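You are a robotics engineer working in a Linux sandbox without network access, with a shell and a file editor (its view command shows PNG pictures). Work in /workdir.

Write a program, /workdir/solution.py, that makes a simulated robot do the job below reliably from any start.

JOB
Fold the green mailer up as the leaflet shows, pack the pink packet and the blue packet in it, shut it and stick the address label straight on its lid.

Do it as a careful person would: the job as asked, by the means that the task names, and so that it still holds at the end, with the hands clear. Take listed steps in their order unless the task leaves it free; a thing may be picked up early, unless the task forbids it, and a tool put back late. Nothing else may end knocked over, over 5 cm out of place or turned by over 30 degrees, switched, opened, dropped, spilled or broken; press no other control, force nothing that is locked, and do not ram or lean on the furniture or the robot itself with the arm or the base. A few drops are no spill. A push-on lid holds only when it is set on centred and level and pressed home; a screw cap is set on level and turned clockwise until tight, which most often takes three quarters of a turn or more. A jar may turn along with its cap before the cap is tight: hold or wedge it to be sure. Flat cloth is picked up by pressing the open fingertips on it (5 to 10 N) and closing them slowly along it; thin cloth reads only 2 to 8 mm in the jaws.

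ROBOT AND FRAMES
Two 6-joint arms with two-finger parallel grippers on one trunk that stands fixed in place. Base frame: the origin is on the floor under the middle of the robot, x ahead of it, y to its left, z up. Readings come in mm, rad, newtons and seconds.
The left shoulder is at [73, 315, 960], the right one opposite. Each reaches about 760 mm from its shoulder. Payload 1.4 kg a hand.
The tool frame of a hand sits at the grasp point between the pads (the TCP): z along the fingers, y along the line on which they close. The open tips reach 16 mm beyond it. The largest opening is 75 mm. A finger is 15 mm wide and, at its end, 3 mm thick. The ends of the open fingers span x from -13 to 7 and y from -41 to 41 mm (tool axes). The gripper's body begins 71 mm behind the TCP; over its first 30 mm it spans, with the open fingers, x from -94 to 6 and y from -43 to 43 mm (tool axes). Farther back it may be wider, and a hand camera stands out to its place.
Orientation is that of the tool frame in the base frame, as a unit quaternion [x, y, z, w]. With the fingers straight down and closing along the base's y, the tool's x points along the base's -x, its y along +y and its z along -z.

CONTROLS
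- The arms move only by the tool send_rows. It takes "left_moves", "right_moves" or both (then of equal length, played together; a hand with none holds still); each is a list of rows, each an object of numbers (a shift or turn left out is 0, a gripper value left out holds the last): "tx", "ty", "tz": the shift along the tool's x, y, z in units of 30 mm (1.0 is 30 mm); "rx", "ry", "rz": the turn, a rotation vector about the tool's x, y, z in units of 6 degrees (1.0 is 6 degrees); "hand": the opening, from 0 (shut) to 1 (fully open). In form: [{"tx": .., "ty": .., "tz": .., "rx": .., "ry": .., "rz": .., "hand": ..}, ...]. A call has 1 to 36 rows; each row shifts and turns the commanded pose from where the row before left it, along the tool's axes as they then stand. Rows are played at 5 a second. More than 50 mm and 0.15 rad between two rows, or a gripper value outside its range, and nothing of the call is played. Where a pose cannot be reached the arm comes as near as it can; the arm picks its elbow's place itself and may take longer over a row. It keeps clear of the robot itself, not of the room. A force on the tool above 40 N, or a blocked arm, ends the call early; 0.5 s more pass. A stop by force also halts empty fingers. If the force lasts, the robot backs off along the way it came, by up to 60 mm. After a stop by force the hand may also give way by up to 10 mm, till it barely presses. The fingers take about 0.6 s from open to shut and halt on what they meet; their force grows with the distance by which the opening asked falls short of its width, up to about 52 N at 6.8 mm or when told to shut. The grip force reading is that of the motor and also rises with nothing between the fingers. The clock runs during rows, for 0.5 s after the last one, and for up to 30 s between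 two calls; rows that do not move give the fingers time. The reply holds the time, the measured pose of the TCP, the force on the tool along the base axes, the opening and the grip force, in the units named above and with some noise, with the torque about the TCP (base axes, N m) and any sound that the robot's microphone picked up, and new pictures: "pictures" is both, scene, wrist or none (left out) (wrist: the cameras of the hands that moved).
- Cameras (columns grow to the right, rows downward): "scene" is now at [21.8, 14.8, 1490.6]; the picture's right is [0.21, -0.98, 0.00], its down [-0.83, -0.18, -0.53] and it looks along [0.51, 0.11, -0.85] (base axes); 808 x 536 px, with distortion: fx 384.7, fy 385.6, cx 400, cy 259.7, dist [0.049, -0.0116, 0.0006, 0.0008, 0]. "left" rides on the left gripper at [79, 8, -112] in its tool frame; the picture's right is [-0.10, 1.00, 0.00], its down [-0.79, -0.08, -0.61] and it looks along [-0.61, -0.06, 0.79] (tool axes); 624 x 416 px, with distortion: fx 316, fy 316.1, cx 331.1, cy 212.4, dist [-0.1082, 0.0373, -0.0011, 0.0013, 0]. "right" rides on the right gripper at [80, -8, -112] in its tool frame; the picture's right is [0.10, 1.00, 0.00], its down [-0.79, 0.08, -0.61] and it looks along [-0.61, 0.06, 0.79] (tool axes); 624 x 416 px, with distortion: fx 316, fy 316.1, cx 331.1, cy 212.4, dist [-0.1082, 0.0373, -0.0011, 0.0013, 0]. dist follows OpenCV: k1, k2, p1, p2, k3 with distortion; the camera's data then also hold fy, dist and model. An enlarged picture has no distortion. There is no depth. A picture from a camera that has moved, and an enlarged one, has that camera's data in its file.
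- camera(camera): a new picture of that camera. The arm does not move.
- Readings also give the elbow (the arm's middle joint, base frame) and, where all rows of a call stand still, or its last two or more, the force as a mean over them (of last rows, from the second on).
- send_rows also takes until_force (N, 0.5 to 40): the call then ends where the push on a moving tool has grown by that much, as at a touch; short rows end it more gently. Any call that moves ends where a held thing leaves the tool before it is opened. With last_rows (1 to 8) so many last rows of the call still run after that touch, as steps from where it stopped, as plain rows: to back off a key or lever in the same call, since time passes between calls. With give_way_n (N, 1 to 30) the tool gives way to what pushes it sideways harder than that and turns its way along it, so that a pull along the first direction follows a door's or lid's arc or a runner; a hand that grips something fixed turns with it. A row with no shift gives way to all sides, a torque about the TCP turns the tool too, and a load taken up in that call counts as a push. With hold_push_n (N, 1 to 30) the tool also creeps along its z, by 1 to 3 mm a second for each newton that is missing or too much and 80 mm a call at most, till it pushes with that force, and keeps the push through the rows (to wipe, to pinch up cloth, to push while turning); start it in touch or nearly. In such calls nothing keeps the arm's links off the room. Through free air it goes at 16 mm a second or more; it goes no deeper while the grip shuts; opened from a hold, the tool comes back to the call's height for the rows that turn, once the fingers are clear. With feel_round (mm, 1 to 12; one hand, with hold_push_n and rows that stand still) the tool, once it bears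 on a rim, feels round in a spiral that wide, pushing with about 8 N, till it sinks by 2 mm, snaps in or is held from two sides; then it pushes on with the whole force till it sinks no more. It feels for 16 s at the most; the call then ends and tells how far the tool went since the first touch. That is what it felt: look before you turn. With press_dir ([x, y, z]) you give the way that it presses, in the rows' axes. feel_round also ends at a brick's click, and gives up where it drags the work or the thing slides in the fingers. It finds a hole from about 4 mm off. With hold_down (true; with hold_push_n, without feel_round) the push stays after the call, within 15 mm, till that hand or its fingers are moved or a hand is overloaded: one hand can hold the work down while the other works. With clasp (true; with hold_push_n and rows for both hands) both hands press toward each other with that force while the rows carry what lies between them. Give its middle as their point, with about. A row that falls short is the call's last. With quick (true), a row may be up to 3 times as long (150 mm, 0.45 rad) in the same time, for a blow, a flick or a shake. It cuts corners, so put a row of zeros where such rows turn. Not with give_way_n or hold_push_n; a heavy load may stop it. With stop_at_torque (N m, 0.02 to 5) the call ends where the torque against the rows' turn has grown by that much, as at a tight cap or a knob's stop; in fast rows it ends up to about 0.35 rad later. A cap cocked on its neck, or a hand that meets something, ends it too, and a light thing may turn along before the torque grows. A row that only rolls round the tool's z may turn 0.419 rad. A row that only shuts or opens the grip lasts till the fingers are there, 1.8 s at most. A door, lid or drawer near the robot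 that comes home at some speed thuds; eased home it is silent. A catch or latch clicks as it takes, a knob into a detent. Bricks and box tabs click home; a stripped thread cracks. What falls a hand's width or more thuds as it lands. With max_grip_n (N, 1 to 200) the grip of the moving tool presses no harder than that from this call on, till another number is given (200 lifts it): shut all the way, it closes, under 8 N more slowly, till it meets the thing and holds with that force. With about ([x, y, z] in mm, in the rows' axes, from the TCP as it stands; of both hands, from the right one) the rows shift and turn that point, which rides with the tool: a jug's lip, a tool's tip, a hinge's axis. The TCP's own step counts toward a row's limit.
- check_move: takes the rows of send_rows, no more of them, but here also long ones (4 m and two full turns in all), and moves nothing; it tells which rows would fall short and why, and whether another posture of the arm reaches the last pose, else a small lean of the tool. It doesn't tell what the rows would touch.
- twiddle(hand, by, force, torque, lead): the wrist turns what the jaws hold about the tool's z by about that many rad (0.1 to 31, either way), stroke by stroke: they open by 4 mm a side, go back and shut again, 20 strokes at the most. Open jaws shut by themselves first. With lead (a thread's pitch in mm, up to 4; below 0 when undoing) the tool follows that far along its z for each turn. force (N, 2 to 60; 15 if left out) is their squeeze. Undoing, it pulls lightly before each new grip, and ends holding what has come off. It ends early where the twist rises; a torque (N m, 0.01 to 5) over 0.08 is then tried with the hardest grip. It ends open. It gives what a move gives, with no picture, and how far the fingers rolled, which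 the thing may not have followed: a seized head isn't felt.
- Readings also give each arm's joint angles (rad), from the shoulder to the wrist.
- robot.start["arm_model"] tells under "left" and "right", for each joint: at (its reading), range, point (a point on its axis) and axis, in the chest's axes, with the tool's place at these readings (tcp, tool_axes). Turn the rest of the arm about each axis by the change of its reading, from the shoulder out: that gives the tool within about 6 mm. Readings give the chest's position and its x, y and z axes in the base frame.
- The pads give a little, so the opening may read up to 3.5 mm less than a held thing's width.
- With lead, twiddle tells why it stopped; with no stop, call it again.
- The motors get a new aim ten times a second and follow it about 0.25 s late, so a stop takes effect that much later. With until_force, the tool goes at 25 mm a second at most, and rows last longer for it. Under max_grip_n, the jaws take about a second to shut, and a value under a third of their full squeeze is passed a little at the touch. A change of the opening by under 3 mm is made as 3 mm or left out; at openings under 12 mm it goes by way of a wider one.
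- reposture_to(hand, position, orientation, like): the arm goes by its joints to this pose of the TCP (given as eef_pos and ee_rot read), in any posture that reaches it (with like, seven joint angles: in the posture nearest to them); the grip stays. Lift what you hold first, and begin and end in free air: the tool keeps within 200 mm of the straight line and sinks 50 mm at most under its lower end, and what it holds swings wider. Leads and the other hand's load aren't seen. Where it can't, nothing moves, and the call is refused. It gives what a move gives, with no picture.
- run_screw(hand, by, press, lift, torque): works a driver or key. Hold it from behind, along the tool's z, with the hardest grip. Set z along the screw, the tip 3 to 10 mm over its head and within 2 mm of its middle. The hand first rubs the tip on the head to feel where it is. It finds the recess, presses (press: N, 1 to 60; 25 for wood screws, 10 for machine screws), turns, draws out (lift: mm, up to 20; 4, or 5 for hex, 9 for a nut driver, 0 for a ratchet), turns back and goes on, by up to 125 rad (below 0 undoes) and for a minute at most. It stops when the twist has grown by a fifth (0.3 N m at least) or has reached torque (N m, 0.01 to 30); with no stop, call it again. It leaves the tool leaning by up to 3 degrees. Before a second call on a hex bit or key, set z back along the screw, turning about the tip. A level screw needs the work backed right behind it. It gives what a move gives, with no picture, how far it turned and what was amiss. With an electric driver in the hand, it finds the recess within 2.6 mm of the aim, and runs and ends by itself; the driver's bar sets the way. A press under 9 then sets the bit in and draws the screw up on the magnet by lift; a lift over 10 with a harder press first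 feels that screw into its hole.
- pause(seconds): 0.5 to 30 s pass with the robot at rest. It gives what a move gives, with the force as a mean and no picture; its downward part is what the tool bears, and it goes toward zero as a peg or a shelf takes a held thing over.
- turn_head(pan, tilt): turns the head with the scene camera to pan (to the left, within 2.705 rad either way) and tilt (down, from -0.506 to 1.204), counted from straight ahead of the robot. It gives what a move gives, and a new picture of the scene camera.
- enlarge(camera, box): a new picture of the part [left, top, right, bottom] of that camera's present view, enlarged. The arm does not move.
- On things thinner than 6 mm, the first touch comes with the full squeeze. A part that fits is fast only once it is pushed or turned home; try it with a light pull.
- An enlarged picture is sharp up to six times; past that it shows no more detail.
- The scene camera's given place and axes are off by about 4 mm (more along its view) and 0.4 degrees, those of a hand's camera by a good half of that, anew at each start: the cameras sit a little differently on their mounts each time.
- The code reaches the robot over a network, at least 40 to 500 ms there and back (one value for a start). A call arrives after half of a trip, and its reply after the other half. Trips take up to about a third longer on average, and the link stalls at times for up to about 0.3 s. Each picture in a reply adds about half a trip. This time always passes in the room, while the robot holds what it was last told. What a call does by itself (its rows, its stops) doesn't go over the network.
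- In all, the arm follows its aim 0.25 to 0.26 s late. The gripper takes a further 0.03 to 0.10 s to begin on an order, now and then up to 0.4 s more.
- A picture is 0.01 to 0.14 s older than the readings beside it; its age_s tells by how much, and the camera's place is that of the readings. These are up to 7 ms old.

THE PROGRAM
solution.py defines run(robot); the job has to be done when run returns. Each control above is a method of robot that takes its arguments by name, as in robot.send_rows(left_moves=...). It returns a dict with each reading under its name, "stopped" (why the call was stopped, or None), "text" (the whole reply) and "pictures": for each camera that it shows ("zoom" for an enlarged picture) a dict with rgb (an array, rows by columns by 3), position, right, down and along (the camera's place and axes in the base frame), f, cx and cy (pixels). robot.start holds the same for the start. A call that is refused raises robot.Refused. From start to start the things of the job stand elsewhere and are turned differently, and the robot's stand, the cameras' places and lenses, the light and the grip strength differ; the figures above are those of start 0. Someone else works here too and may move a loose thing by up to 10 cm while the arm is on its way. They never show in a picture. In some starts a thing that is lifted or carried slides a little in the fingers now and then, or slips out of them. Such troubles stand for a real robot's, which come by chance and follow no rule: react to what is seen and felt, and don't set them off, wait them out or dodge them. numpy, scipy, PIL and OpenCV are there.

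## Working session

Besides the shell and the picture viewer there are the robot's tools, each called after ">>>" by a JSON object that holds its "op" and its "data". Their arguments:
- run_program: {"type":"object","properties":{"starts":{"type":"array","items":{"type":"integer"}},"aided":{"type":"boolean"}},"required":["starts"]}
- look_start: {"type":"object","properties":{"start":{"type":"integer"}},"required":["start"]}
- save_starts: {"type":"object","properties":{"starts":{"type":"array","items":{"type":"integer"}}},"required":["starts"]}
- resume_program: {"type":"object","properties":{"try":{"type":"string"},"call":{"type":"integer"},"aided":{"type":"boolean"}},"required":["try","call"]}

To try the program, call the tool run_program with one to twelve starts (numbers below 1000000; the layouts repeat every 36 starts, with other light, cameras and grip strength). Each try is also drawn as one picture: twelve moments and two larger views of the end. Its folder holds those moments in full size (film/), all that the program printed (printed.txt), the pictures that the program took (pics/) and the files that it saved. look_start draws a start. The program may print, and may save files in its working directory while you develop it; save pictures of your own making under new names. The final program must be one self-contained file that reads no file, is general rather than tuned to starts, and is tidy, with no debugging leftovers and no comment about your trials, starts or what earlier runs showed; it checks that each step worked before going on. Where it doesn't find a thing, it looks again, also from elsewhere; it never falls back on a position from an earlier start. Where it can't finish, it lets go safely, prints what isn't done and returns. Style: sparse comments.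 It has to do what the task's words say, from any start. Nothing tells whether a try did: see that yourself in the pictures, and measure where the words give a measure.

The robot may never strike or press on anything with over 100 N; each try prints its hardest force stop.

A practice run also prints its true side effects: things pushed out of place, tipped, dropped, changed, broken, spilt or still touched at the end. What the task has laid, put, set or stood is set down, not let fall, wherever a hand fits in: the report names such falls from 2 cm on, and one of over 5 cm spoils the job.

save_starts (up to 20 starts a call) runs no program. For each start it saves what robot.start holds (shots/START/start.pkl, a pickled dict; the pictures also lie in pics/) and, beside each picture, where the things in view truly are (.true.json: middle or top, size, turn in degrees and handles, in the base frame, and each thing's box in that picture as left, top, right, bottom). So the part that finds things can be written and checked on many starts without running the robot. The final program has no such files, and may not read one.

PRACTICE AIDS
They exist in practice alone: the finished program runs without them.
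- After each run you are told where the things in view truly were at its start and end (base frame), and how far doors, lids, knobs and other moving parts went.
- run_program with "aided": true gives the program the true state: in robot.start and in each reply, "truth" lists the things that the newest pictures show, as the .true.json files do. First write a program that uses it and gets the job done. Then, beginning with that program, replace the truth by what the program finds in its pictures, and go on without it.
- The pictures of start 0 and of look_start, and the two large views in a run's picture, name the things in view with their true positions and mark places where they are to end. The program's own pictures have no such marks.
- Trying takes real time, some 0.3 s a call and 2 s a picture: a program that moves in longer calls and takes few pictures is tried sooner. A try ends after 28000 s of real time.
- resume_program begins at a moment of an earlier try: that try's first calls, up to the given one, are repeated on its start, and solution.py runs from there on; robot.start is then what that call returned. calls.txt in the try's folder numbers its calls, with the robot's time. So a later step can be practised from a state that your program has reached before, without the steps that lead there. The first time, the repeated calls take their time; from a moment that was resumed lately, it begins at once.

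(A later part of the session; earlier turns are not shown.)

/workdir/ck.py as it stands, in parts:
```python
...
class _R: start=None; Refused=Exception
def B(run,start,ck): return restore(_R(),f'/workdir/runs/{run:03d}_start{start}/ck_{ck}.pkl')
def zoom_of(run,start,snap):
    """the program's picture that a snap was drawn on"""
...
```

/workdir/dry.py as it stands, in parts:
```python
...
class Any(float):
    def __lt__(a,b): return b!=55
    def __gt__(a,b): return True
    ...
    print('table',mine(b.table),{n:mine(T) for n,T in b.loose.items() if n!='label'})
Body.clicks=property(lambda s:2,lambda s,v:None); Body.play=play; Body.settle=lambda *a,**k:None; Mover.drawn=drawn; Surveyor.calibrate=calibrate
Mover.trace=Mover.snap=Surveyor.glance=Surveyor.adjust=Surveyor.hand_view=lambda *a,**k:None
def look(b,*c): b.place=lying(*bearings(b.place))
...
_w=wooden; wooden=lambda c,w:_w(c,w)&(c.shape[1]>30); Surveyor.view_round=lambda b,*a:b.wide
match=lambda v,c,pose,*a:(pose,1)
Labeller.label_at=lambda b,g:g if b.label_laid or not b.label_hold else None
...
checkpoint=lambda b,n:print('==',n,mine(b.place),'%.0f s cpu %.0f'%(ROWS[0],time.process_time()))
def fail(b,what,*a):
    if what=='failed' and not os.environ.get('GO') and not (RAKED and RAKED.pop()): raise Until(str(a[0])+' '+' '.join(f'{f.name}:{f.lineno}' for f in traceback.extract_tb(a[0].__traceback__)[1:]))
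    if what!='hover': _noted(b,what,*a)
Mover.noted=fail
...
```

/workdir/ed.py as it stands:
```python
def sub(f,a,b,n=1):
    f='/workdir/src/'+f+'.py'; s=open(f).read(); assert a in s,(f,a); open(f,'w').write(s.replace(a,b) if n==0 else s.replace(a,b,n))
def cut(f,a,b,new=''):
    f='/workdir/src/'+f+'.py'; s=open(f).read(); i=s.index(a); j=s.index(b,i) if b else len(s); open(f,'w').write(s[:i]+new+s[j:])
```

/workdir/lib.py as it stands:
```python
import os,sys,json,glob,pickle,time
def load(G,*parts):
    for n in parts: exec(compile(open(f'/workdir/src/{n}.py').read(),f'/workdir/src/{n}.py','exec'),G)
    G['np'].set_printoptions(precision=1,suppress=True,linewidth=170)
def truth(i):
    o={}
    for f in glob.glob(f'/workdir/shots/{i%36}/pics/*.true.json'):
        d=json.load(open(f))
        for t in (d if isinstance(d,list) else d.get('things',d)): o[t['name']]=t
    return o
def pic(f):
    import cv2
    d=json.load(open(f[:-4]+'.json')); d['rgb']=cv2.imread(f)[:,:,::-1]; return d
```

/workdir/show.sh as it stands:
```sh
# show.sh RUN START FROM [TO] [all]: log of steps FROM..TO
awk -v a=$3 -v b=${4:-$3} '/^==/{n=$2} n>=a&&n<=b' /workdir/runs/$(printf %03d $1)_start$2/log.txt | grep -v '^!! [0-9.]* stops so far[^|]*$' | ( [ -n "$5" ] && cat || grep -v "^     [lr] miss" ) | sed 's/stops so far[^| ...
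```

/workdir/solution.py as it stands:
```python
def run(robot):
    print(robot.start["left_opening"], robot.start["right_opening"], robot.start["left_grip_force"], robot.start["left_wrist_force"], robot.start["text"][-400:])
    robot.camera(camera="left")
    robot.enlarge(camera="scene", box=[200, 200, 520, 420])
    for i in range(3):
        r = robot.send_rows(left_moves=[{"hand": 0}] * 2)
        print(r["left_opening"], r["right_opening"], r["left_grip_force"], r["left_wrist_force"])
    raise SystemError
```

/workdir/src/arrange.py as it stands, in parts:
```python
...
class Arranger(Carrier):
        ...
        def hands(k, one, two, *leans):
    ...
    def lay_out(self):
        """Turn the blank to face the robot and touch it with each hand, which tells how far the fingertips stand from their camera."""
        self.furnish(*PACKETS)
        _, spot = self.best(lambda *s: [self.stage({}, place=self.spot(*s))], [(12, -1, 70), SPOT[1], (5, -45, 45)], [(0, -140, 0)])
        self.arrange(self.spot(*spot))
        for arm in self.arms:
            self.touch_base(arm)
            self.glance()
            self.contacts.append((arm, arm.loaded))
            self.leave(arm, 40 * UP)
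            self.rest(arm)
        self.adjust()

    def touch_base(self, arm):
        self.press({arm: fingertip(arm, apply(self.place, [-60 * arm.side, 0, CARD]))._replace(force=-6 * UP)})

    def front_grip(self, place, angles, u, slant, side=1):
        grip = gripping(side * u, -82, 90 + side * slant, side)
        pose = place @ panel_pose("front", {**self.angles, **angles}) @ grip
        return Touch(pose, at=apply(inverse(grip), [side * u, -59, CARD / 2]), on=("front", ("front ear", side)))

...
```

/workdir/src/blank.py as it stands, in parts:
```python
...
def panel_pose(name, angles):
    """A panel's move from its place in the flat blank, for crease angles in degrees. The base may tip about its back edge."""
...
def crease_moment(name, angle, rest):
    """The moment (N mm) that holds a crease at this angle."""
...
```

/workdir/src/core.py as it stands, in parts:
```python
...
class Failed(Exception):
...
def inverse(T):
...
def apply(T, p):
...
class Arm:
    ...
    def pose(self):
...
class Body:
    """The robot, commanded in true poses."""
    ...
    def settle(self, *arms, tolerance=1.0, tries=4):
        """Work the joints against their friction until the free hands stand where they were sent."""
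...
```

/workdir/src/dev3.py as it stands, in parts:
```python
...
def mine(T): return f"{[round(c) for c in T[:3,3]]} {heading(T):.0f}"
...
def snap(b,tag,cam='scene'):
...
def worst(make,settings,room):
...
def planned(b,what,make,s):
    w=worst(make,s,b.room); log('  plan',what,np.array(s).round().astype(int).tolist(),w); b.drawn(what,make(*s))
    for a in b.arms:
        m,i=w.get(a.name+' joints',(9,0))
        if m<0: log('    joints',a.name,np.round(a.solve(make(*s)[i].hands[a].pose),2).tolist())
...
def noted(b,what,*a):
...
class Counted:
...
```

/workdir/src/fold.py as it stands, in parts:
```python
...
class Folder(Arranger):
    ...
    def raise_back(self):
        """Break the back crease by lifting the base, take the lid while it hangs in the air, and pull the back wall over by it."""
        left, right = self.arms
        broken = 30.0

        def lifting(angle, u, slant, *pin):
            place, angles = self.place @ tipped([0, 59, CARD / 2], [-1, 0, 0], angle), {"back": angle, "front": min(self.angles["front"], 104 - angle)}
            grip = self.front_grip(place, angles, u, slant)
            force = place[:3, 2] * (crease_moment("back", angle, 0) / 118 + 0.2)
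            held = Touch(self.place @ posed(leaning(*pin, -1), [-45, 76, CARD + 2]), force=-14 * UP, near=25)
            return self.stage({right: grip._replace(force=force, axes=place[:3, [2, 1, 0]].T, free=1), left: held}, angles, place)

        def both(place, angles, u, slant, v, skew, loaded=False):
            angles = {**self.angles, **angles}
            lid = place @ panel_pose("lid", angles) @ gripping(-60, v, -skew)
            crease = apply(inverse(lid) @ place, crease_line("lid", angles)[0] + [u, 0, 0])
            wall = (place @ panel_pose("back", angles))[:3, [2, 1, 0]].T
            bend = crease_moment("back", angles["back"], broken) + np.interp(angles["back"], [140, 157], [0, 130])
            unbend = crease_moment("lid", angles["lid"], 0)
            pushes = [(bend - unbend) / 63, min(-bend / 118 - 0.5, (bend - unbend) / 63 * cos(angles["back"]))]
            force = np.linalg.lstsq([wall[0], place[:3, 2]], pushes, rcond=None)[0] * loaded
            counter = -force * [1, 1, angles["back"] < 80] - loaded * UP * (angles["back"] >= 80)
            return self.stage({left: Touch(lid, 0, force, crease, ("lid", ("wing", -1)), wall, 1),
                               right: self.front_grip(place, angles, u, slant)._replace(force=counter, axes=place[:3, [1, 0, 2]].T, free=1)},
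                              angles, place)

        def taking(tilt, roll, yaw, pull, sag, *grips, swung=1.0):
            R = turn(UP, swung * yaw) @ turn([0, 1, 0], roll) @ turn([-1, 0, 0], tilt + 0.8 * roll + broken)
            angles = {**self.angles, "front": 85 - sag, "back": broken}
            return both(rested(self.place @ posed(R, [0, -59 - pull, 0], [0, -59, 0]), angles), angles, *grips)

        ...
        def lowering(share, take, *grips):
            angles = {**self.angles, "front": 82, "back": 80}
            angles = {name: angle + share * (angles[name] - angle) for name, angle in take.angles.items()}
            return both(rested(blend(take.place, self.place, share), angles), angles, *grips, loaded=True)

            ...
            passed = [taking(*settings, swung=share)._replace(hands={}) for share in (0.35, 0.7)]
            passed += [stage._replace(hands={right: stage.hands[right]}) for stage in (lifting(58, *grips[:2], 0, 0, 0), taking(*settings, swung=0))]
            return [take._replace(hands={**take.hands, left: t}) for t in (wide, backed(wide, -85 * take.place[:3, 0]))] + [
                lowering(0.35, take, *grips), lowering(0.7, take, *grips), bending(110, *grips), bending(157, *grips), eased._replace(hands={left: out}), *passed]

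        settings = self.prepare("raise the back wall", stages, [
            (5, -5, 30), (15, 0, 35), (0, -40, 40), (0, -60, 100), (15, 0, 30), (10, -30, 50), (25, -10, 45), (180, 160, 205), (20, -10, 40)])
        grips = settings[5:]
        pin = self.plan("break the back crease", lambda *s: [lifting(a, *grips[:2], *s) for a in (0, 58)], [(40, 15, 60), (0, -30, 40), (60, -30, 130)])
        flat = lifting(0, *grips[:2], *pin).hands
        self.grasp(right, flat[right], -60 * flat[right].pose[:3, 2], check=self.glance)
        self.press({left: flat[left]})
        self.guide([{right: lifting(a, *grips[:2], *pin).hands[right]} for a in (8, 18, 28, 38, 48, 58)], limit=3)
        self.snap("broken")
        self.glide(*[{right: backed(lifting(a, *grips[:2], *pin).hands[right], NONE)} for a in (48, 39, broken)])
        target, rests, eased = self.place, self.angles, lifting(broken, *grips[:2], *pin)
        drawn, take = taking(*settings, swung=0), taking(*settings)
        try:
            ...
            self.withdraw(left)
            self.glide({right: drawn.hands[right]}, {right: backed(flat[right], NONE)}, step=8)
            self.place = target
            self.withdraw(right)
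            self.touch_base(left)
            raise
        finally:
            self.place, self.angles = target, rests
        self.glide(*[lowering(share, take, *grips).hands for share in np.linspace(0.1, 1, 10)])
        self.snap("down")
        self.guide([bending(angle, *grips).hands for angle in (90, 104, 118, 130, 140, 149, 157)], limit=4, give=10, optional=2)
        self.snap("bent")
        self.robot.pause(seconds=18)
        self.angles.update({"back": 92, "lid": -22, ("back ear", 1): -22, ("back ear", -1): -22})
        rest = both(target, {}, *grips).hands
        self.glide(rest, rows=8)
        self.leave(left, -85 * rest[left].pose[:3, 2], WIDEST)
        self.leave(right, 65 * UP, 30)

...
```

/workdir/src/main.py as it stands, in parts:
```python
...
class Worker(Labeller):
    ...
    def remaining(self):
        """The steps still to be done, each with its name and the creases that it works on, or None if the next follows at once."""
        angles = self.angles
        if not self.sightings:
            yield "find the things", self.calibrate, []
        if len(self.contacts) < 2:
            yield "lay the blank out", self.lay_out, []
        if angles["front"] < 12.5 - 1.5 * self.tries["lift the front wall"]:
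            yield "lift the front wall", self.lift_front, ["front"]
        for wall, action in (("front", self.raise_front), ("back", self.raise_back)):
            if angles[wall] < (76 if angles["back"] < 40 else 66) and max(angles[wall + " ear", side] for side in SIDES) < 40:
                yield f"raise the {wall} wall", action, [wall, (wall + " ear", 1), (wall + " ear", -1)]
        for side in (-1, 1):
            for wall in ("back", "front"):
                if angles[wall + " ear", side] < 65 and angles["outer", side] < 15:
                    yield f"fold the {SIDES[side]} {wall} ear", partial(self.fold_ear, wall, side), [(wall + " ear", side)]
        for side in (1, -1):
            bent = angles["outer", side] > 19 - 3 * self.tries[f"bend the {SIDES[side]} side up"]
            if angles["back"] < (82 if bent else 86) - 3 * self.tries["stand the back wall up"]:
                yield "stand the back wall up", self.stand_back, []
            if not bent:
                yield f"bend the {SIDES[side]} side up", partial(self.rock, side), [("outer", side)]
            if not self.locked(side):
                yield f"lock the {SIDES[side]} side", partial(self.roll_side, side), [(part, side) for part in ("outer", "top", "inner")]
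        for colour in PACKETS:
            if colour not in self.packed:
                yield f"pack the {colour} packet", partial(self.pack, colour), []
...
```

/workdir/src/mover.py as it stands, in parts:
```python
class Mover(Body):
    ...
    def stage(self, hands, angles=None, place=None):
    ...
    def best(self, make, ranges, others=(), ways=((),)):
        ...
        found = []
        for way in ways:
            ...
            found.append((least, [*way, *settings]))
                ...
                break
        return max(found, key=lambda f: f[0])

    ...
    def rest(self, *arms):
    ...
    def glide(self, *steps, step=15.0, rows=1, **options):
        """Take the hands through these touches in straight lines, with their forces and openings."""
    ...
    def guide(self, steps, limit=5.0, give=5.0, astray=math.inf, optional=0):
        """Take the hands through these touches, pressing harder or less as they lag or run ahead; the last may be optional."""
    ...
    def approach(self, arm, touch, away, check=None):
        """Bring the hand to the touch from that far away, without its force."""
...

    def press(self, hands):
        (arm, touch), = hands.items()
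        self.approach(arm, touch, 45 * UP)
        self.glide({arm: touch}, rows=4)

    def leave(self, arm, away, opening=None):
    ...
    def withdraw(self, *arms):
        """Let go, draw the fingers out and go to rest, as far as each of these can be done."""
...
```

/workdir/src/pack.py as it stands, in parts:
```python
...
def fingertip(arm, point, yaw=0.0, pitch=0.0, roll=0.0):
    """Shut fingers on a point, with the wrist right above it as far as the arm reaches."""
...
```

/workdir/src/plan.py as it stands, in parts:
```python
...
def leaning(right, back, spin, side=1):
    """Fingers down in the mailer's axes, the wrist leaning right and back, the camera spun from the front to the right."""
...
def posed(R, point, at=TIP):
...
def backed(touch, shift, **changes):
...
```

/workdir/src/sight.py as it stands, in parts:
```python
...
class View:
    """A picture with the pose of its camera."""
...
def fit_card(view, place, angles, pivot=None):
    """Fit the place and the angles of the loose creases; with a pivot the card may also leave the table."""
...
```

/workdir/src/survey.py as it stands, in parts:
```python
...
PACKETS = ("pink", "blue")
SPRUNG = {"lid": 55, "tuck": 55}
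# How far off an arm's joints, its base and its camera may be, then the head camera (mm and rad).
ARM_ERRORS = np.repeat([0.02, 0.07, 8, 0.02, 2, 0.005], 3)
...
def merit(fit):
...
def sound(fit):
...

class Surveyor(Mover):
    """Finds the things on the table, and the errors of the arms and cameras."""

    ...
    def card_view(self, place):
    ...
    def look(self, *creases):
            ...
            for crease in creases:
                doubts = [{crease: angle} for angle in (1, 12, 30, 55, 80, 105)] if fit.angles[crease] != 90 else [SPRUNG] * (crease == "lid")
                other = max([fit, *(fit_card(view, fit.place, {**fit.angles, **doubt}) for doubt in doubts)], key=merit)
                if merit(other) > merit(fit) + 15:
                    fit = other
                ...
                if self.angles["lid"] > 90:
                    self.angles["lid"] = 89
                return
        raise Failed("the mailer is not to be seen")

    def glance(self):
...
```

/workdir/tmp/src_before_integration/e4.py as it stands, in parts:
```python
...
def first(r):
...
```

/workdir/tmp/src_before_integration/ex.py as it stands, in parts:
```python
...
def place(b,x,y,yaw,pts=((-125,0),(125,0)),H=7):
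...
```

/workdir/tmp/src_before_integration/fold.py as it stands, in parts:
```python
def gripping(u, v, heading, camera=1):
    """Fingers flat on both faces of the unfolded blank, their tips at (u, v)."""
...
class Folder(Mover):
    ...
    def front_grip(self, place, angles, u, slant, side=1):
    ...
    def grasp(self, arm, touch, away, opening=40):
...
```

```bash
cd /workdir && python3 - <<'E'
exec(open('/workdir/ed.py').read())
cut('fold','''        def lifting(angle, u, slant, *pin):''','''            lid = place @ panel_pose("lid", angles)''','''        def lifting(angle, u, slant, *pin):
            angles = {"base": angle, "back": angle, "front": min(self.angles["front"], 104 - angle + max(0, 2 * tipped_by - angle))}
            axes = (self.place @ panel_pose("base", angles))[:3, [2, 1, 0]].T
            force = axes[0] * (crease_moment("back", angle, tipped_by) / 118 + 0.2)
            held = Touch(self.place @ posed(leaning(*pin, -1), [-45, 76, CARD + 2]), force=-14 * UP, near=25)
            return self.stage({right: self.front_grip(self.place, angles, u, slant)._replace(force=force, axes=axes, free=1), left: held}, angles)

        def both(place, angles, u, slant, v, skew, loaded=False):
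            angles = {**self.angles, "base": 0, **angles}
''')
sub('fold','gripping(-60, v, -skew)','gripping(-62.5, v, -skew)')
sub('fold','''angles = {**self.angles, "front": 85 - sag, "back": broken}''','''angles = {**self.angles, "base": 0, "front": 85 - sag, "back": broken}''')
sub('fold','''angles = {**self.angles, "front": 82, "back": 80}''','''angles = {**take.angles, "front": 82, "back": 80}''')
sub('fold','''        broken = 30.0
''','''        broken, tipped_by = 30.0, self.angles["base"]
''')
sub('fold','''for a in (0, 58)], [(40, 15, 60)''','''for a in (tipped_by, 58)], [(40, 15, 60)''')
cut('fold','''        flat = lifting(0, *grips[:2], *pin).hands''','''        self.glide(*[lowering(share''','''        first = lifting(tipped_by, *grips[:2], *pin).hands
        self.grasp(right, first[right], -60 * first[right].pose[:3, 2], check=self.glance)
        self.press({left: first[left]})
        self.guide([{right: lifting(a, *grips[:2], *pin).hands[right]} for a in np.linspace(tipped_by + 8, 58, 6)], limit=3)
        self.snap("broken")
        self.glide(*[{right: backed(lifting(a, *grips[:2], *pin).hands[right], NONE)} for a in (48, 39, broken)])
        target, rests, eased = self.place, self.angles, lifting(broken, *grips[:2], *pin)
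        drawn, take = taking(*settings, swung=0), taking(*settings)
        try:
            self.angles = eased.angles
            self.leave(left, -90 * first[left].pose[:3, 2])
            self.rest(left)
            self.glide(*[{right: stage.hands[right]._replace(force=0.4 * UP)} for stage in (drawn, take)])
            self.settle(right, tries=1)
            hanging = fit_card(self.card_view(take.place), take.place, take.angles, right.pose[:3, 3])
            self.noted("glance", self.seen, hanging)
            self.noted("lid off", (inverse(take.hands[left].pose) @ both(hanging.place, hanging.angles, *grips).hands[left].pose)[:3, 3])
            self.place, self.angles = (hanging if sound(hanging) else take).place, (hanging if sound(hanging) else take).angles
            if right.opening < 1:
                raise Failed("the blank slipped from the fingers")
            self.grasp(left, both(self.place, {}, *grips).hands[left], -85 * take.place[:3, 0], WIDEST)
        except Failed:
            self.withdraw(left)
            if right.opening >= 1:
                self.glide({right: drawn.hands[right]}, {right: backed(eased.hands[right], NONE)}, step=8)
            raise
        finally:
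            self.place, self.angles = target, rests
''')
sub('fold','''self.angles.update({"back": 92, "lid": -22,''','''self.angles.update({"base": 0, "back": 92, "lid": -22,''')
E
grep -n "tipped_by" src/fold.py | cut -c1-170
```

```text
100:        broken, tipped_by = 30.0, self.angles["base"]
103:            angles = {"base": angle, "back": angle, "front": min(self.angles["front"], 104 - angle + max(0, 2 * tipped_by - angle))}
105:            force = axes[0] * (crease_moment("back", angle, tipped_by) / 118 + 0.2)
149:        pin = self.plan("break the back crease", lambda *s: [lifting(a, *grips[:2], *s) for a in (tipped_by, 58)], [(40, 15, 60), (0, -30, 40), (60, -30, 130)])
150:        first = lifting(tipped_by, *grips[:2], *pin).hands
153:        self.guide([{right: lifting(a, *grips[:2], *pin).hands[right]} for a in np.linspace(tipped_by + 8, 58, 6)], limit=3)
```

```bash
cd /workdir && python3 - <<'E'
exec(open('/workdir/ed.py').read())
sub('fold','min(self.angles["front"], 104 - angle + max(0, 2 * tipped_by - angle))','np.interp(angle, [tipped_by + 10, 58], [self.angles["front"], 46])')
sub('fold','30.0, self.angles["base"]','30.0, min(45, self.angles["base"])')
cut('fold','''            hanging = fit_card(''','''            self.grasp(left, both(''','''            if right.opening < 1:
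                raise Failed("the blank slipped from the fingers")
            self.place, self.angles = take.place, take.angles
            hanging = fit_card(self.card_view(take.place), take.place, take.angles, right.pose[:3, 3])
            self.noted("glance", self.seen, hanging)
            self.noted("lid off", (inverse(take.hands[left].pose) @ both(hanging.place, hanging.angles, *grips).hands[left].pose)[:3, 3])
            if sound(hanging):
                self.place, self.angles = hanging.place, hanging.angles
''')
sub('survey','''SPRUNG = {"lid": 55, "tuck": 55}
''','')
sub('survey','''class Surveyor(''','''def doubts(crease, angle):
    """The other ways in which a crease that was worked on may stand."""
    if crease == "base":
        return [{"base": base, "back": back} for base, back in ((15, 15), (35, 35), (0, 80))]
    if angle == 90:
        return [{"lid": 55, "tuck": 55}] if crease == "lid" else []
    return [{crease: other} for other in (1, 12, 30, 55, 80, 105)]


class Surveyor(''')
cut('survey','''                doubts = [{crease''','''                if merit(other)''','''                guesses = [{**fit.angles, **doubt} for doubt in doubts(crease, fit.angles[crease])]
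                other = max([fit, *(fit_card(view, fit.place, angles) for angles in guesses)], key=merit)
''')
sub('survey','''                    self.angles["lid"] = 89
''','''                    self.angles["lid"] = 89
                if self.angles["base"] < 5:
                    self.angles["base"] = 0
''')
sub('main','''        for wall, action in (("front", self.raise_front), ("back", self.raise_back)):''','''        for wall, action, more in (("front", self.raise_front, []), ("back", self.raise_back, ["base"])):''')
sub('main','''action, [wall, (wall''','''action, [*more, wall, (wall''')
sub('arrange','''            self.touch_base(arm)
''','''            self.press({arm: fingertip(arm, apply(self.place, [-60 * arm.side, 0, CARD]))._replace(force=-6 * UP)})
''')
cut('arrange','    def touch_base','    def front_grip')
E
cat > tmp/t9.py <<'E'
exec(open('/workdir/ck.py').read())
b=B(92,56,5)
def view_round(*a):
    v=View(zoom_of(92,56,65),b.sight); return v
b.view_round=view_round; b.noted=lambda w,v,F:print(F.agreed,F.missed,F.stray,mine(F.place),{k:round(a) for k,a in F.angles.items() if a})
b.look("base","back",("back ear",1),("back ear",-1))
b.robot=Counted(_R()); del b.view_round, b.noted; os.chdir('/workdir/runs/092_start56'); b.nstep=66; b.robot._n=256; checkpoint(b,'tipped')
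E
python3 tmp/t9.py; MORE=1 python3 dry.py 92:56:66 "break the"; sed -n 240,260p runs/092_start56/calls.txt | tr '\n' ';'
```

```text
440 2 36.980467096189194 [376, 32, 740] -78 {'base': 18, 'front': 90, 'back': 18, ('front ear', 1): -41, ('front ear', -1): -40}
== 66 tipped | call 256 t 398.5 real 2 cpu 2
== raise the back wall [376, 32, 740] -78 0 s cpu 0
  plan raise the back wall [-5, 32, 7, 91, 28, 3, 28, 183, 18] {}
  plan break the back crease [42, 17, 56] {}
Could not raise the back wall: the blank slipped from the fingers.
STOPPED the blank slipped from the fingers raise_back:165
240 480.6 s send_rows;241 481.4 s send_rows;242 482.2 s send_rows;243 483.6 s send_rows;244 483.6 s enlarge;245 484.5 s reposture_to;246 486.6 s send_rows;247 490.8 s send_rows;248 490.8 s enlarge;249 491.8 s enlarge;250 492.1 s enlarge;251 495.9 s send_rows;252 496.6 s send_rows;253 496.9 s enlarge;254 500.4 s send_rows;255 501.2 s send_rows;256 501.4 s enlarge;257 513.1 s send_rows;258 513.2 s enlarge;259 515.1 s send_rows;260 515.8 s send_rows;
```

```bash
cd /workdir && python3 - <<'E'
s=open('dry.py').read()
s=s.replace("return b!=55","return b not in(55,1)\n    def __ge__(a,b): return False").replace("match=lambda v,c,pose","fit_card=lambda v,p,a,*_:Fit(p,a,0,99,0,0); Surveyor.card_view=lambda b,p:setattr(b,'seen',0)\nmatch=lambda v,c,pose").replace("if what!='hover': _noted","if what not in('hover','glance','lid off'): _noted").replace("Body.settle=lambda","Body.relax=Body.settle=lambda")
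open('dry.py','w').write(s)
E
MORE=0 python3 dry.py 92:56:66 "break the"; python3 build.py @92.56:66 "-fold the left"
```

```text
== raise the back wall [376, 32, 740] -78 0 s cpu 0
  plan raise the back wall [-5, 32, 7, 91, 28, 3, 28, 183, 18] {}
  plan break the back crease [42, 17, 56] {}
== fold the left back ear [376, 32, 740] -78 72 s cpu 7
resume /workdir/runs/092_start56 call 256
```

>>> {"op": "resume_program", "data": {"try": "092_start56", "call": 256, "aided": true}}

```text
start 56: the program ran to its end; ended at 649 s after 80 calls; force stops 0; side effects: none; picture: runs/094_start56/film.png
truly, at the start (base frame, mm): green mailer middle [292.0, 103.0, 742.0], turned -93.0 degrees; pink packet middle [502.0, 311.0, 749.0], turned -19.0 degrees; green mailer inside top [296.0, 103.0, 743.0], turned -93.0 degrees; blue packet middle [245.0, 272.0, 752.0], turned -2.0 degrees; address label middle [327.0, -263.0, 815.0], turned -113.0 degrees; green mailer right wall top middle [284.0, -51.0, 741.0], turned to 0.0 degrees (shut 90.0, open 0.0); green mailer left inner wall middle [302.0, 292.0, 741.0], turned to 0.0 degrees (shut 90.0, open 0.0); green mailer right outer wall middle [286.0, -16.0, 741.0], turned to -0.0 degrees (shut 90.0, open 0.0); green mailer left wall top middle [300.0, 258.0, 741.0], turned to 0.0 degrees (shut 90.0, open 0.0); green mailer right inner wall middle [282.0, -86.0, 741.0], turned to 0.0 degrees (shut 90.0, open 0.0); green mailer left outer wall middle [299.0, 223.0, 741.0], turned to -0.0 degrees (shut 90.0, open 0.0); green mailer right front ear middle [197.0, -3.0, 741.0], turned to -0.0 degrees (shut 90.0, open 0.0); green mailer left front ear middle [209.0, 219.0, 741.0], turned to -0.0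 degrees (shut 90.0, open 0.0); green mailer right back ear middle [375.0, -12.0, 742.0], turned to -0.0 degrees (shut 90.0, open 0.0); green mailer left back ear middle [387.0, 210.0, 742.0], turned to 0.0 degrees (shut 90.0, open 0.0); green mailer front wall middle [202.0, 108.0, 741.0], turned to -0.0 degrees (shut 90.0, open 0.0)
truly, at the end (base frame, mm): green mailer middle [381.0, 29.0, 741.0], turned -78.0 degrees; pink packet middle [491.0, 439.0, 749.0], turned 2.0 degrees; green mailer inside top [385.0, 30.0, 743.0], turned -78.0 degrees; blue packet middle [331.0, 435.0, 749.0], turned 2.0 degrees; address label middle [327.0, -263.0, 815.0], turned -113.0 degrees; label feeder middle [361.0, -277.0, 777.0], turned -113.0 degrees; teal swab middle [462.0, -447.0, 755.0], turned 2.0 degrees; teal swab middle [463.0, -472.0, 755.0], turned 2.0 degrees; oil stained swab middle [464.0, -497.0, 755.0], turned 2.0 degrees; teal swab middle [464.0, -522.0, 755.0], turned 2.0 degrees; teal swab middle [465.0, -547.0, 755.0], turned 2.0 degrees; swab rest middle [464.0, -522.0, 747.0], turned -88.0 degrees; green mailer left lid wing middle [444.0, 146.0, 856.0], turned to -0.4 degrees (shut 90.0, open 0.0); teal swab middle [466.0, -572.0, 755.0], turned 2.0 degrees; green mailer left inner wall middle [340.0, 214.0, 743.0], turned to 0.1 degrees (shut 90.0, open 0.0); teal swab middle [466.0, -597.0, 755.0], turned 2.0 degrees
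truly, parts that move: green mailer right wall top turns from 90 (shut) to 0 (open) degrees: 0 at the start, 0 to 1.2 on the way, 1 at the end; green mailer left inner wall turns from 90 (shut) to 0 (open) degrees: 0 at the start, 0 to 0.1 on the way, 0.1 at the end; green mailer right outer wall turns from 90 (shut) to 0 (open) degrees: -0 at the start, -0 to 1.1 on the way, 0 at the end; green mailer left wall top turns from 90 (shut) to 0 (open) degrees: 0 at the start, 0 to 0 on the way, 0 at the end; green mailer right inner wall turns from 90 (shut) to 0 (open) degrees: 0 at the start, 0 to 1.3 on the way, 1.1 at the end; green mailer left outer wall turns from 90 (shut) to 0 (open) degrees: -0 at the start, -0 to 4.4 on the way, 0.5 at the end; green mailer right front ear turns from 90 (shut) to 0 (open) degrees: -0 at the start, -41.2 to -0 on the way, -32.1 at the end; green mailer left front ear turns from 90 (shut) to 0 (open) degrees: -0 at the start, -40.8 to -0 on the way, -32.1 at the end
```

```bash
cd /workdir && cut -c1-190 runs/094_start56/log.txt | grep -v "^     [lr] miss"
```

```text
== 66 raise the back wall | call 256 t 398.5 real 0 cpu 0
  plan raise the back wall [-5, 32, 7, 91, 28, 3, 28, 183, 18] {}
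  plan break the back crease [42, 17, 56] {}
  glance s000 202 4 [375, 31, 740] -78 true [383, 29, 760] -78 tilt 18 Lfe=-41 Rfe=-41 back=18
!! 518.2 left hand out of reach, approached as far as the arm can: row 1 (row 1: the arm would meet the other arm; short by 8.0 mm and 0.017 rad)
FAILED the left arm was stopped on its way
* s001 failed [385, 30, 760] -78 tilt 18 Lfe=-41 Rfe=-41 back=18 open [0.0, 2.0]
  look s002 435 1 [377, 32, 740] -78 true [385, 30, 760] -78 tilt 18 Lfe=-41
== 67 raise the back wall | call 272 t 533.7 real 41 cpu 8
  plan raise the back wall [-5, 31, 6, 99, 25, 4, 27, 183, 18] {}
  plan break the back crease [42, 13, 70] {}
  glance s003 348 5 [377, 32, 740] -78 true [385, 30, 760] -78 tilt 18 Lfe=-41 Rfe=-41 back=18
* s004 broken [409, 34, 791] -78 tilt 57 Lfe=-41 Lo=3 Rfe=-41 back=56 front=48 open [0.0, 2.0]
  glance s005 272 33 [251, 33, 897] -73 true [259, 31, 895] -72 tilt 55 Lfe=-41 Rfe=-41 back=25 front=62
  lid off [ 0. -2. -2.]
* s006 down [378, 29, 742] -77 Lfe=-41 Rfe=-41 back=82 front=83 lid=-3 open [2.2, 2.0]
* s007 bent [374, 27, 744] -77 tilt 2 Lbe=-28 Lfe=-25 Rfe=-26 back=149 front=66 lid=-37 open [2.5, 2.0]
  look s008 456 2 [376, 33, 740] -77 true [381, 29, 741] -78 Lbe=-35 Lfe=-32
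== 68 fold the left back ear | call 335 t 644.6 real 302 cpu 15
UNTIL
```

```bash
cd /workdir && grep -h " bent " runs/09[12]_*/log.txt | grep -o "back=.*open" | tr '\n' ' '; echo; grep "^     [lr] miss" runs/094_start56/log.txt | tail -14;  W=150 sh show.sh 92 43 5 5 all | grep "^     [lr] miss" | tail -6
```

```text
back=151 front=66 lid=-40 open back=149 front=65 lid=-37 open back=151 front=65 lid=-36 open back=151 front=64 lid=-36 open back=150 front=64 lid=-35 open back=150 front=63 lid=-36 open back=152 front=66 lid=-40 open back=150 front=63 lid=-36 open back=151 front=67 lid=-40 open back=151 front=64 lid=-37 open back=148 front=65 lid=-34 open back=151 front=63 lid=-36 open back=152 front=62 lid=-39 open back=150 front=66 lid=-38 open back=150 front=65 lid=-36 open back=150 front=64 lid=-36 open back=151 front=65 lid=-39 open back=148 front=63 lid=-35 open back=152 front=63 lid=-38 open back=150 front=66 lid=-37 open back=155 front=66 lid=-45 open 
     l miss [ 1.6 -4.5  1.7] F [12.  0. -0.] extra [0.2] read [ 9.4  1.8 -0.9]
     r miss [ 0.6 -4.4 -5. ] F [ 6.2 -0.  -1. ] extra [-3.2] read [2.3 1.6 0.7]
     l miss [ 4.5 -3.9  2.2] F [13.  0.  0.] extra [0.7] read [17.8 -3.3  4.4]
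     r miss [ 1.2 -4.7 -5. ] F [ 5.1 -0.  -1. ] extra [-3.] read [ 1.   1.5 -3.5]
     l miss [ 5.1 -4.9  1.4] F [13.  0.  0.] extra [1.2] read [15.4 -2.2  0.1]
     r miss [ 1.4 -4.6 -5.5] F [ 5.1 -0.  -1. ] extra [-2.9] read [ 1.   2.4 -1.9]
     l miss [ 3.9 -8.8 -0.6] F [13.  0.  0.] extra [1.6] read [14.2 -1.6 -0.7]
     r miss [ 5.6 -6.4 -2.7] F [ 5.1 -0.  -1. ] extra [-2.2] read [ 1.5  2.2 -0.5]
     l miss [ 2.8 -9.2  0.1] F [13.  0.  0.] extra [1.9] read [11.3  1.7 -1.1]
     r miss [ 5.6 -5.4 -2.5] F [ 5.1 -0.  -1. ] extra [-1.4] read [ 3.9  1.8 -5.7]
     l miss [  1.4 -10.   -0. ] F [13.  0.  0.] extra [2.1] read [10.1  3.2 -2.2]
     r miss [ 5.8 -5.6 -2.4] F [ 5.1 -0.  -1. ] extra [-0.7] read [ 6.6  0.2 -6.4]
     l miss [ 1.4 -9.7  0.6] F [13.  0.  0.] extra [2.3] read [12.9  2.3  0.2]
     r miss [ 6.4 -5.6 -2.1] F [ 5.1 -0.  -1. ] extra [0.1] read [ 6.   1.5 -5.2]
     l miss [ 1.7 -5.7 -5.5] F [ 1.2  0.  -0. ] extra [-0.4] read [ 2.2  0.7 -1.4]
     l miss [ 0.6 -6.1 -5. ] F [1.8 0.3 0.2] extra [-0.3] read [ 2.1  1.5 -1.6]
     l miss [ 1.  -6.2 -4. ] F [1.8 0.3 0.7] extra [-0.] read [ 2.1 -0.8  0. ]
     l miss [ 3.9 -4.  -5. ] F [1.8 0.3 1.1] extra [0.9] read [ 2.1 -1.2  1.4]
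     l miss [-0.2  1.5 -1. ] F [1.8 0.2 1.2] extra [0.8] read [ 2.8 -1.   1. ]
     l miss [-0.5  5.5 -3.4] F [1.8 0.2 1.2] extra [0.7] read [ 4.2 -1.4  1.7]
```

```bash
cd /workdir && python3 - <<'E'
exec(open('/workdir/ed.py').read())
sub('mover','''    def press(self, hands):
        (arm, touch), = hands.items()
        self.approach(arm, touch, 45 * UP)''','''    def press(self, hands, away=45 * UP):
        (arm, touch), = hands.items()
        self.approach(arm, touch, away)''')
sub('fold','''        self.press({left: first[left]})
        self.guide([{right: lifting''','''        self.press({left: first[left]}, -70 * first[left].pose[:3, 2])
        self.guide([{right: lifting''')
sub('mover','return max(found, key=lambda f: f[0])','return max(found, key=lambda f: f[0], default=(-math.inf, []))')
sub('dev3','''    w=worst(make,s,b.room); log''','''    if not len(s): return
    w=worst(make,s,b.room); log''')
sub('main','''            if angles["back"] < (82 if bent else 86) - 3 * self.tries["stand the back wall up"]:''','''            stooping = angles["back"] < (82 if bent else 86) - 3 * self.tries["stand the back wall up"]
            if stooping and angles["top", -1] < 20:''')
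E
python3 dry.py 3 | tail -4; python3 build.py limit=6800
```

```text
== rub the label down [380, -190, 740] -87 1048 s cpu 51
  plan rub the label down [39, -10, 105] {}
  label [0. 0. 0.] -0.0
DONE 1088 s cpu 52
```

>>> {"op": "run_program", "data": {"starts": [36,51,52,53,55,57,58,59,60,64,70,71], "aided": true}}

```text
start 36: the program ran to its end; ended at 1463 s after 775 calls; force stops 0; side effects: none; picture: runs/095_start36/film.png
truly, at the start (base frame, mm): green mailer middle [430.0, 100.0, 742.0], turned -122.0 degrees; pink packet middle [414.0, 411.0, 749.0], turned 113.0 degrees; green mailer inside top [434.0, 97.0, 743.0], turned -122.0 degrees; blue packet middle [561.0, 435.0, 749.0], turned -86.0 degrees; address label middle [653.0, -192.0, 815.0], turned -121.0 degrees; green mailer right inner wall middle [331.0, -62.0, 742.0], turned to -0.0 degrees (shut 90.0, open 0.0); green mailer right wall top middle [349.0, -32.0, 742.0], turned to -0.0 degrees (shut 90.0, open 0.0); green mailer right front ear middle [296.0, 51.0, 742.0], turned to -0.0 degrees (shut 90.0, open 0.0); green mailer right outer wall middle [368.0, -3.0, 742.0], turned to -0.0 degrees (shut 90.0, open 0.0); green mailer left front ear middle [413.0, 241.0, 742.0], turned to -0.0 degrees (shut 90.0, open 0.0); green mailer front wall middle [354.0, 147.0, 742.0], turned to -0.0 degrees (shut 90.0, open 0.0); green mailer right back ear middle [448.0, -42.0, 742.0], turned to -0.0 degrees (shut 90.0, open 0.0); green mailer left outer wall middle [493.0, 202.0, 742.0], turned to -0.0 degrees (shut 90.0, open 0.0); green mailer left wall top middle [512.0, 231.0, 742.0], turned to -0.0 degrees (shut 90.0, open 0.0); green mailer left inner wall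 middle [530.0, 261.0, 742.0], turned to -0.0 degrees (shut 90.0, open 0.0); green mailer back wall middle [508.0, 52.0, 742.0], turned to -0.1 degrees (shut 90.0, open 0.0)
truly, at the end (base frame, mm): green mailer middle [404.0, -195.0, 741.0], turned -83.0 degrees; pink packet middle [414.0, -230.0, 752.0], turned -176.0 degrees; blue packet middle [407.0, -169.0, 752.0], turned -175.0 degrees; address label middle [409.0, -216.0, 804.0], turned -83.0 degrees; green mailer right wall top middle [414.0, -280.0, 805.0], turned to 88.9 degrees (shut 90.0, open 0.0); green mailer right outer wall middle [414.0, -283.0, 773.0], turned to 89.6 degrees (shut 90.0, open 0.0); green mailer right lid wing middle [414.0, -270.0, 779.0], turned to 93.3 degrees (shut 90.0, open 0.0); green mailer right inner wall middle [414.0, -276.0, 774.0], turned to 90.4 degrees (shut 90.0, open 0.0); green mailer lid middle [404.0, -195.0, 802.0], turned to 91.5 degrees (shut 90.0, open 0.0); green mailer front wall middle [345.0, -203.0, 773.0], turned to 89.4 degrees (shut 90.0, open 0.0); green mailer tuck flap middle [348.0, -202.0, 772.0], turned to 88.1 degrees (shut 90.0, open 0.0); green mailer back wall middle [462.0, -188.0, 773.0], turned to 90.8 degrees (shut 90.0, open 0.0); green mailer left wall top middle [393.0, -111.0, 805.0], turned to 89.3 degrees (shut 90.0, open 0.0); green mailer left lid wing middle [396.0, -124.0, 779.0], turned to 103.2 degrees (shut 90.0, open 0.0); teal swab middle [582.0, -427.0, 755.0], turned 4.0 degrees; teal swab middle [583.0, -452.0, 755.0], turned 4.0 degrees
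truly, parts that move: green mailer right inner wall turns from 90 (shut) to 0 (open) degrees: -0 at the start, -0 to 110.5 on the way, 90.4 at the end; green mailer right wall top turns from 90 (shut) to 0 (open) degrees: -0 at the start, -0.1 to 94.9 on the way, 88.9 at the end; green mailer right front ear turns from 90 (shut) to 0 (open) degrees: -0 at the start, -70.2 to 138.9 on the way, 89.5 at the end; green mailer right outer wall turns from 90 (shut) to 0 (open) degrees: -0 at the start, -0.7 to 90.4 on the way, 89.6 at the end; green mailer left front ear turns from 90 (shut) to 0 (open) degrees: -0 at the start, -70.2 to 142.3 on the way, 89.5 at the end; green mailer front wall turns from 90 (shut) to 0 (open) degrees: -0 at the start, -0 to 158.5 on the way, 89.4 at the end; green mailer right back ear turns from 90 (shut) to 0 (open) degrees: -0 at the start, -40.7 to 137.1 on the way, 89.5 at the end; green mailer left outer wall turns from 90 (shut) to 0 (open) degrees: -0 at the start, -0 to 90.4 on the way, 89.6 at the end

start 51: the program ran to its end; ended at 1938 s after 891 calls; force stops 0; side effects: none; picture: runs/095_start51/film.png
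truly, at the start (base frame, mm): green mailer middle [414.0, -119.0, 742.0], turned 53.0 degrees; pink packet middle [300.0, 194.0, 749.0], turned 147.0 degrees; green mailer inside top [411.0, -117.0, 743.0], turned 53.0 degrees; blue packet middle [453.0, 172.0, 749.0], turned -168.0 degrees; address label middle [555.0, -394.0, 815.0], turned -60.0 degrees; green mailer lid middle [271.0, -11.0, 742.0], turned to 0.0 degrees (shut 90.0, open 0.0); green mailer tuck flap middle [203.0, 41.0, 741.0], turned to 0.0 degrees (shut 90.0, open 0.0); green mailer right lid wing middle [331.0, 70.0, 742.0], turned to -0.0 degrees (shut 90.0, open 0.0); green mailer left back ear middle [276.0, -154.0, 742.0], turned to -0.0 degrees (shut 90.0, open 0.0); green mailer left outer wall middle [341.0, -215.0, 742.0], turned to 0.0 degrees (shut 90.0, open 0.0); green mailer left wall top middle [320.0, -243.0, 742.0], turned to -0.0 degrees (shut 90.0, open 0.0); green mailer back wall middle [342.0, -64.0, 742.0], turned to -0.0 degrees (shut 90.0, open 0.0); green mailer left inner wall middle [299.0, -270.0, 742.0], turned to -0.0 degrees (shut 90.0, open 0.0); green mailer left lid wing middle [210.0, -90.0, 742.0], turned to -0.0 degrees (shut 90.0, open 0.0); green mailer right back ear middle [410.0, 23.0, 742.0], turned to -0.0 degrees (shut 90.0, open 0.0); green mailer left front ear middle [417.0, -262.0, 742.0], turned to 0.0 degrees (shut 90.0, open 0.0)
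truly, at the end (base frame, mm): green mailer middle [368.0, -187.0, 741.0], turned -84.0 degrees; pink packet middle [375.0, -225.0, 752.0], turned -174.0 degrees; green mailer inside top [372.0, -186.0, 743.0], turned -84.0 degrees; blue packet middle [365.0, -164.0, 752.0], turned -174.0 degrees; address label middle [555.0, -394.0, 815.0], turned -60.0 degrees; green mailer right wall top middle [378.0, -271.0, 805.0], turned to 89.7 degrees (shut 90.0, open 0.0); green mailer right front ear middle [345.0, -275.0, 772.0], turned to 89.5 degrees (shut 90.0, open 0.0); green mailer right outer wall middle [378.0, -275.0, 773.0], turned to 89.6 degrees (shut 90.0, open 0.0); green mailer right lid wing middle [377.0, -261.0, 779.0], turned to 95.1 degrees (shut 90.0, open 0.0); green mailer right inner wall middle [377.0, -268.0, 774.0], turned to 89.6 degrees (shut 90.0, open 0.0); green mailer lid middle [369.0, -187.0, 802.0], turned to 91.5 degrees (shut 90.0, open 0.0); green mailer front wall middle [309.0, -193.0, 773.0], turned to 89.4 degrees (shut 90.0, open 0.0); green mailer tuck flap middle [312.0, -193.0, 772.0], turned to 88.1 degrees (shut 90.0, open 0.0); teal swab middle [483.0, -573.0, 755.0], turned 1.0 degrees; green mailer back wall middle [426.0, -180.0, 773.0], turned to 90.8 degrees (shut 90.0, open 0.0); teal swab middle [484.0, -598.0, 755.0], turned 1.0 degrees
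truly, parts that move: green mailer lid turns from 90 (shut) to 0 (open) degrees: 0 at the start, -49.6 to 91.5 on the way, 91.5 at the end; green mailer tuck flap turns from 90 (shut) to 0 (open) degrees: 0 at the start, 0 to 115.3 on the way, 88.1 at the end; green mailer right lid wing turns from 90 (shut) to 0 (open) degrees: -0 at the start, -0 to 172 on the way, 95.1 at the end; green mailer left back ear turns from 90 (shut) to 0 (open) degrees: -0 at the start, -76.1 to 143.2 on the way, 89.5 at the end; green mailer left outer wall turns from 90 (shut) to 0 (open) degrees: 0 at the start, 0 to 90.4 on the way, 89.6 at the end; green mailer left wall top turns from 90 (shut) to 0 (open) degrees: -0 at the start, -0.2 to 98.3 on the way, 89.4 at the end; green mailer back wall turns from 90 (shut) to 0 (open) degrees: -0 at the start, -0 to 161.7 on the way, 90.8 at the end; green mailer left inner wall turns from 90 (shut) to 0 (open) degrees: -0 at the start, -0 to 109.7 on the way, 89.9 at the end

start 52: the program ran to its end; ended at 1710 s after 774 calls; force stops 0; side effects: none; picture: runs/095_start52/film.png
truly, at the start (base frame, mm): green mailer middle [422.0, 19.0, 741.0], turned -101.0 degrees; pink packet middle [418.0, 415.0, 749.0], turned -9.0 degrees; green mailer inside top [426.0, 18.0, 743.0], turned -101.0 degrees; blue packet middle [523.0, 308.0, 749.0], turned -142.0 degrees; address label middle [390.0, -309.0, 815.0], turned -78.0 degrees; green mailer right front ear middle [314.0, -74.0, 741.0], turned to -0.0 degrees (shut 90.0, open 0.0); green mailer front wall middle [334.0, 36.0, 741.0], turned to 0.0 degrees (shut 90.0, open 0.0); green mailer right outer wall middle [400.0, -99.0, 741.0], turned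 to -0.0 degrees (shut 90.0, open 0.0); green mailer right wall top middle [394.0, -133.0, 741.0], turned to 0.0 degrees (shut 90.0, open 0.0); green mailer right inner wall middle [388.0, -167.0, 741.0], turned to 0.0 degrees (shut 90.0, open 0.0); green mailer right back ear middle [489.0, -106.0, 741.0], turned to 0.0 degrees (shut 90.0, open 0.0); green mailer left front ear middle [355.0, 145.0, 741.0], turned to -0.0 degrees (shut 90.0, open 0.0); label feeder middle [427.0, -301.0, 777.0], turned -78.0 degrees; green mailer back wall middle [511.0, 3.0, 741.0], turned to -0.0 degrees (shut 90.0, open 0.0); green mailer left outer wall middle [444.0, 137.0, 741.0], turned to -0.0 degrees (shut 90.0, open 0.0); green mailer left wall top middle [451.0, 171.0, 741.0], turned to 0.0 degrees (shut 90.0, open 0.0)
truly, at the end (base frame, mm): green mailer middle [388.0, -147.0, 741.0], turned -81.0 degrees; pink packet middle [396.0, -184.0, 752.0], turned 9.0 degrees; green mailer inside top [391.0, -146.0, 743.0], turned -81.0 degrees; blue packet middle [387.0, -120.0, 752.0], turned -172.0 degrees; address label middle [391.0, -162.0, 804.0], turned -81.0 degrees; green mailer right wall top middle [401.0, -231.0, 804.0], turned to 91.1 degrees (shut 90.0, open 0.0); label feeder middle [427.0, -301.0, 777.0], turned -78.0 degrees; green mailer right outer wall middle [402.0, -234.0, 773.0], turned to 89.6 degrees (shut 90.0, open 0.0); green mailer right lid wing middle [400.0, -220.0, 779.0], turned to 95.0 degrees (shut 90.0, open 0.0); green mailer right inner wall middle [400.0, -227.0, 773.0], turned to 88.2 degrees (shut 90.0, open 0.0); teal swab middle [503.0, -431.0, 755.0], turned 1.0 degrees; teal swab middle [504.0, -456.0, 755.0], turned 1.0 degrees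; oil stained swab middle [505.0, -481.0, 755.0], turned 1.0 degrees; teal swab middle [505.0, -506.0, 755.0], turned 1.0 degrees; teal swab middle [506.0, -531.0, 755.0], turned 1.0 degrees; green mailer lid middle [388.0, -146.0, 802.0], turned to 91.3 degrees (shut 90.0, open 0.0)
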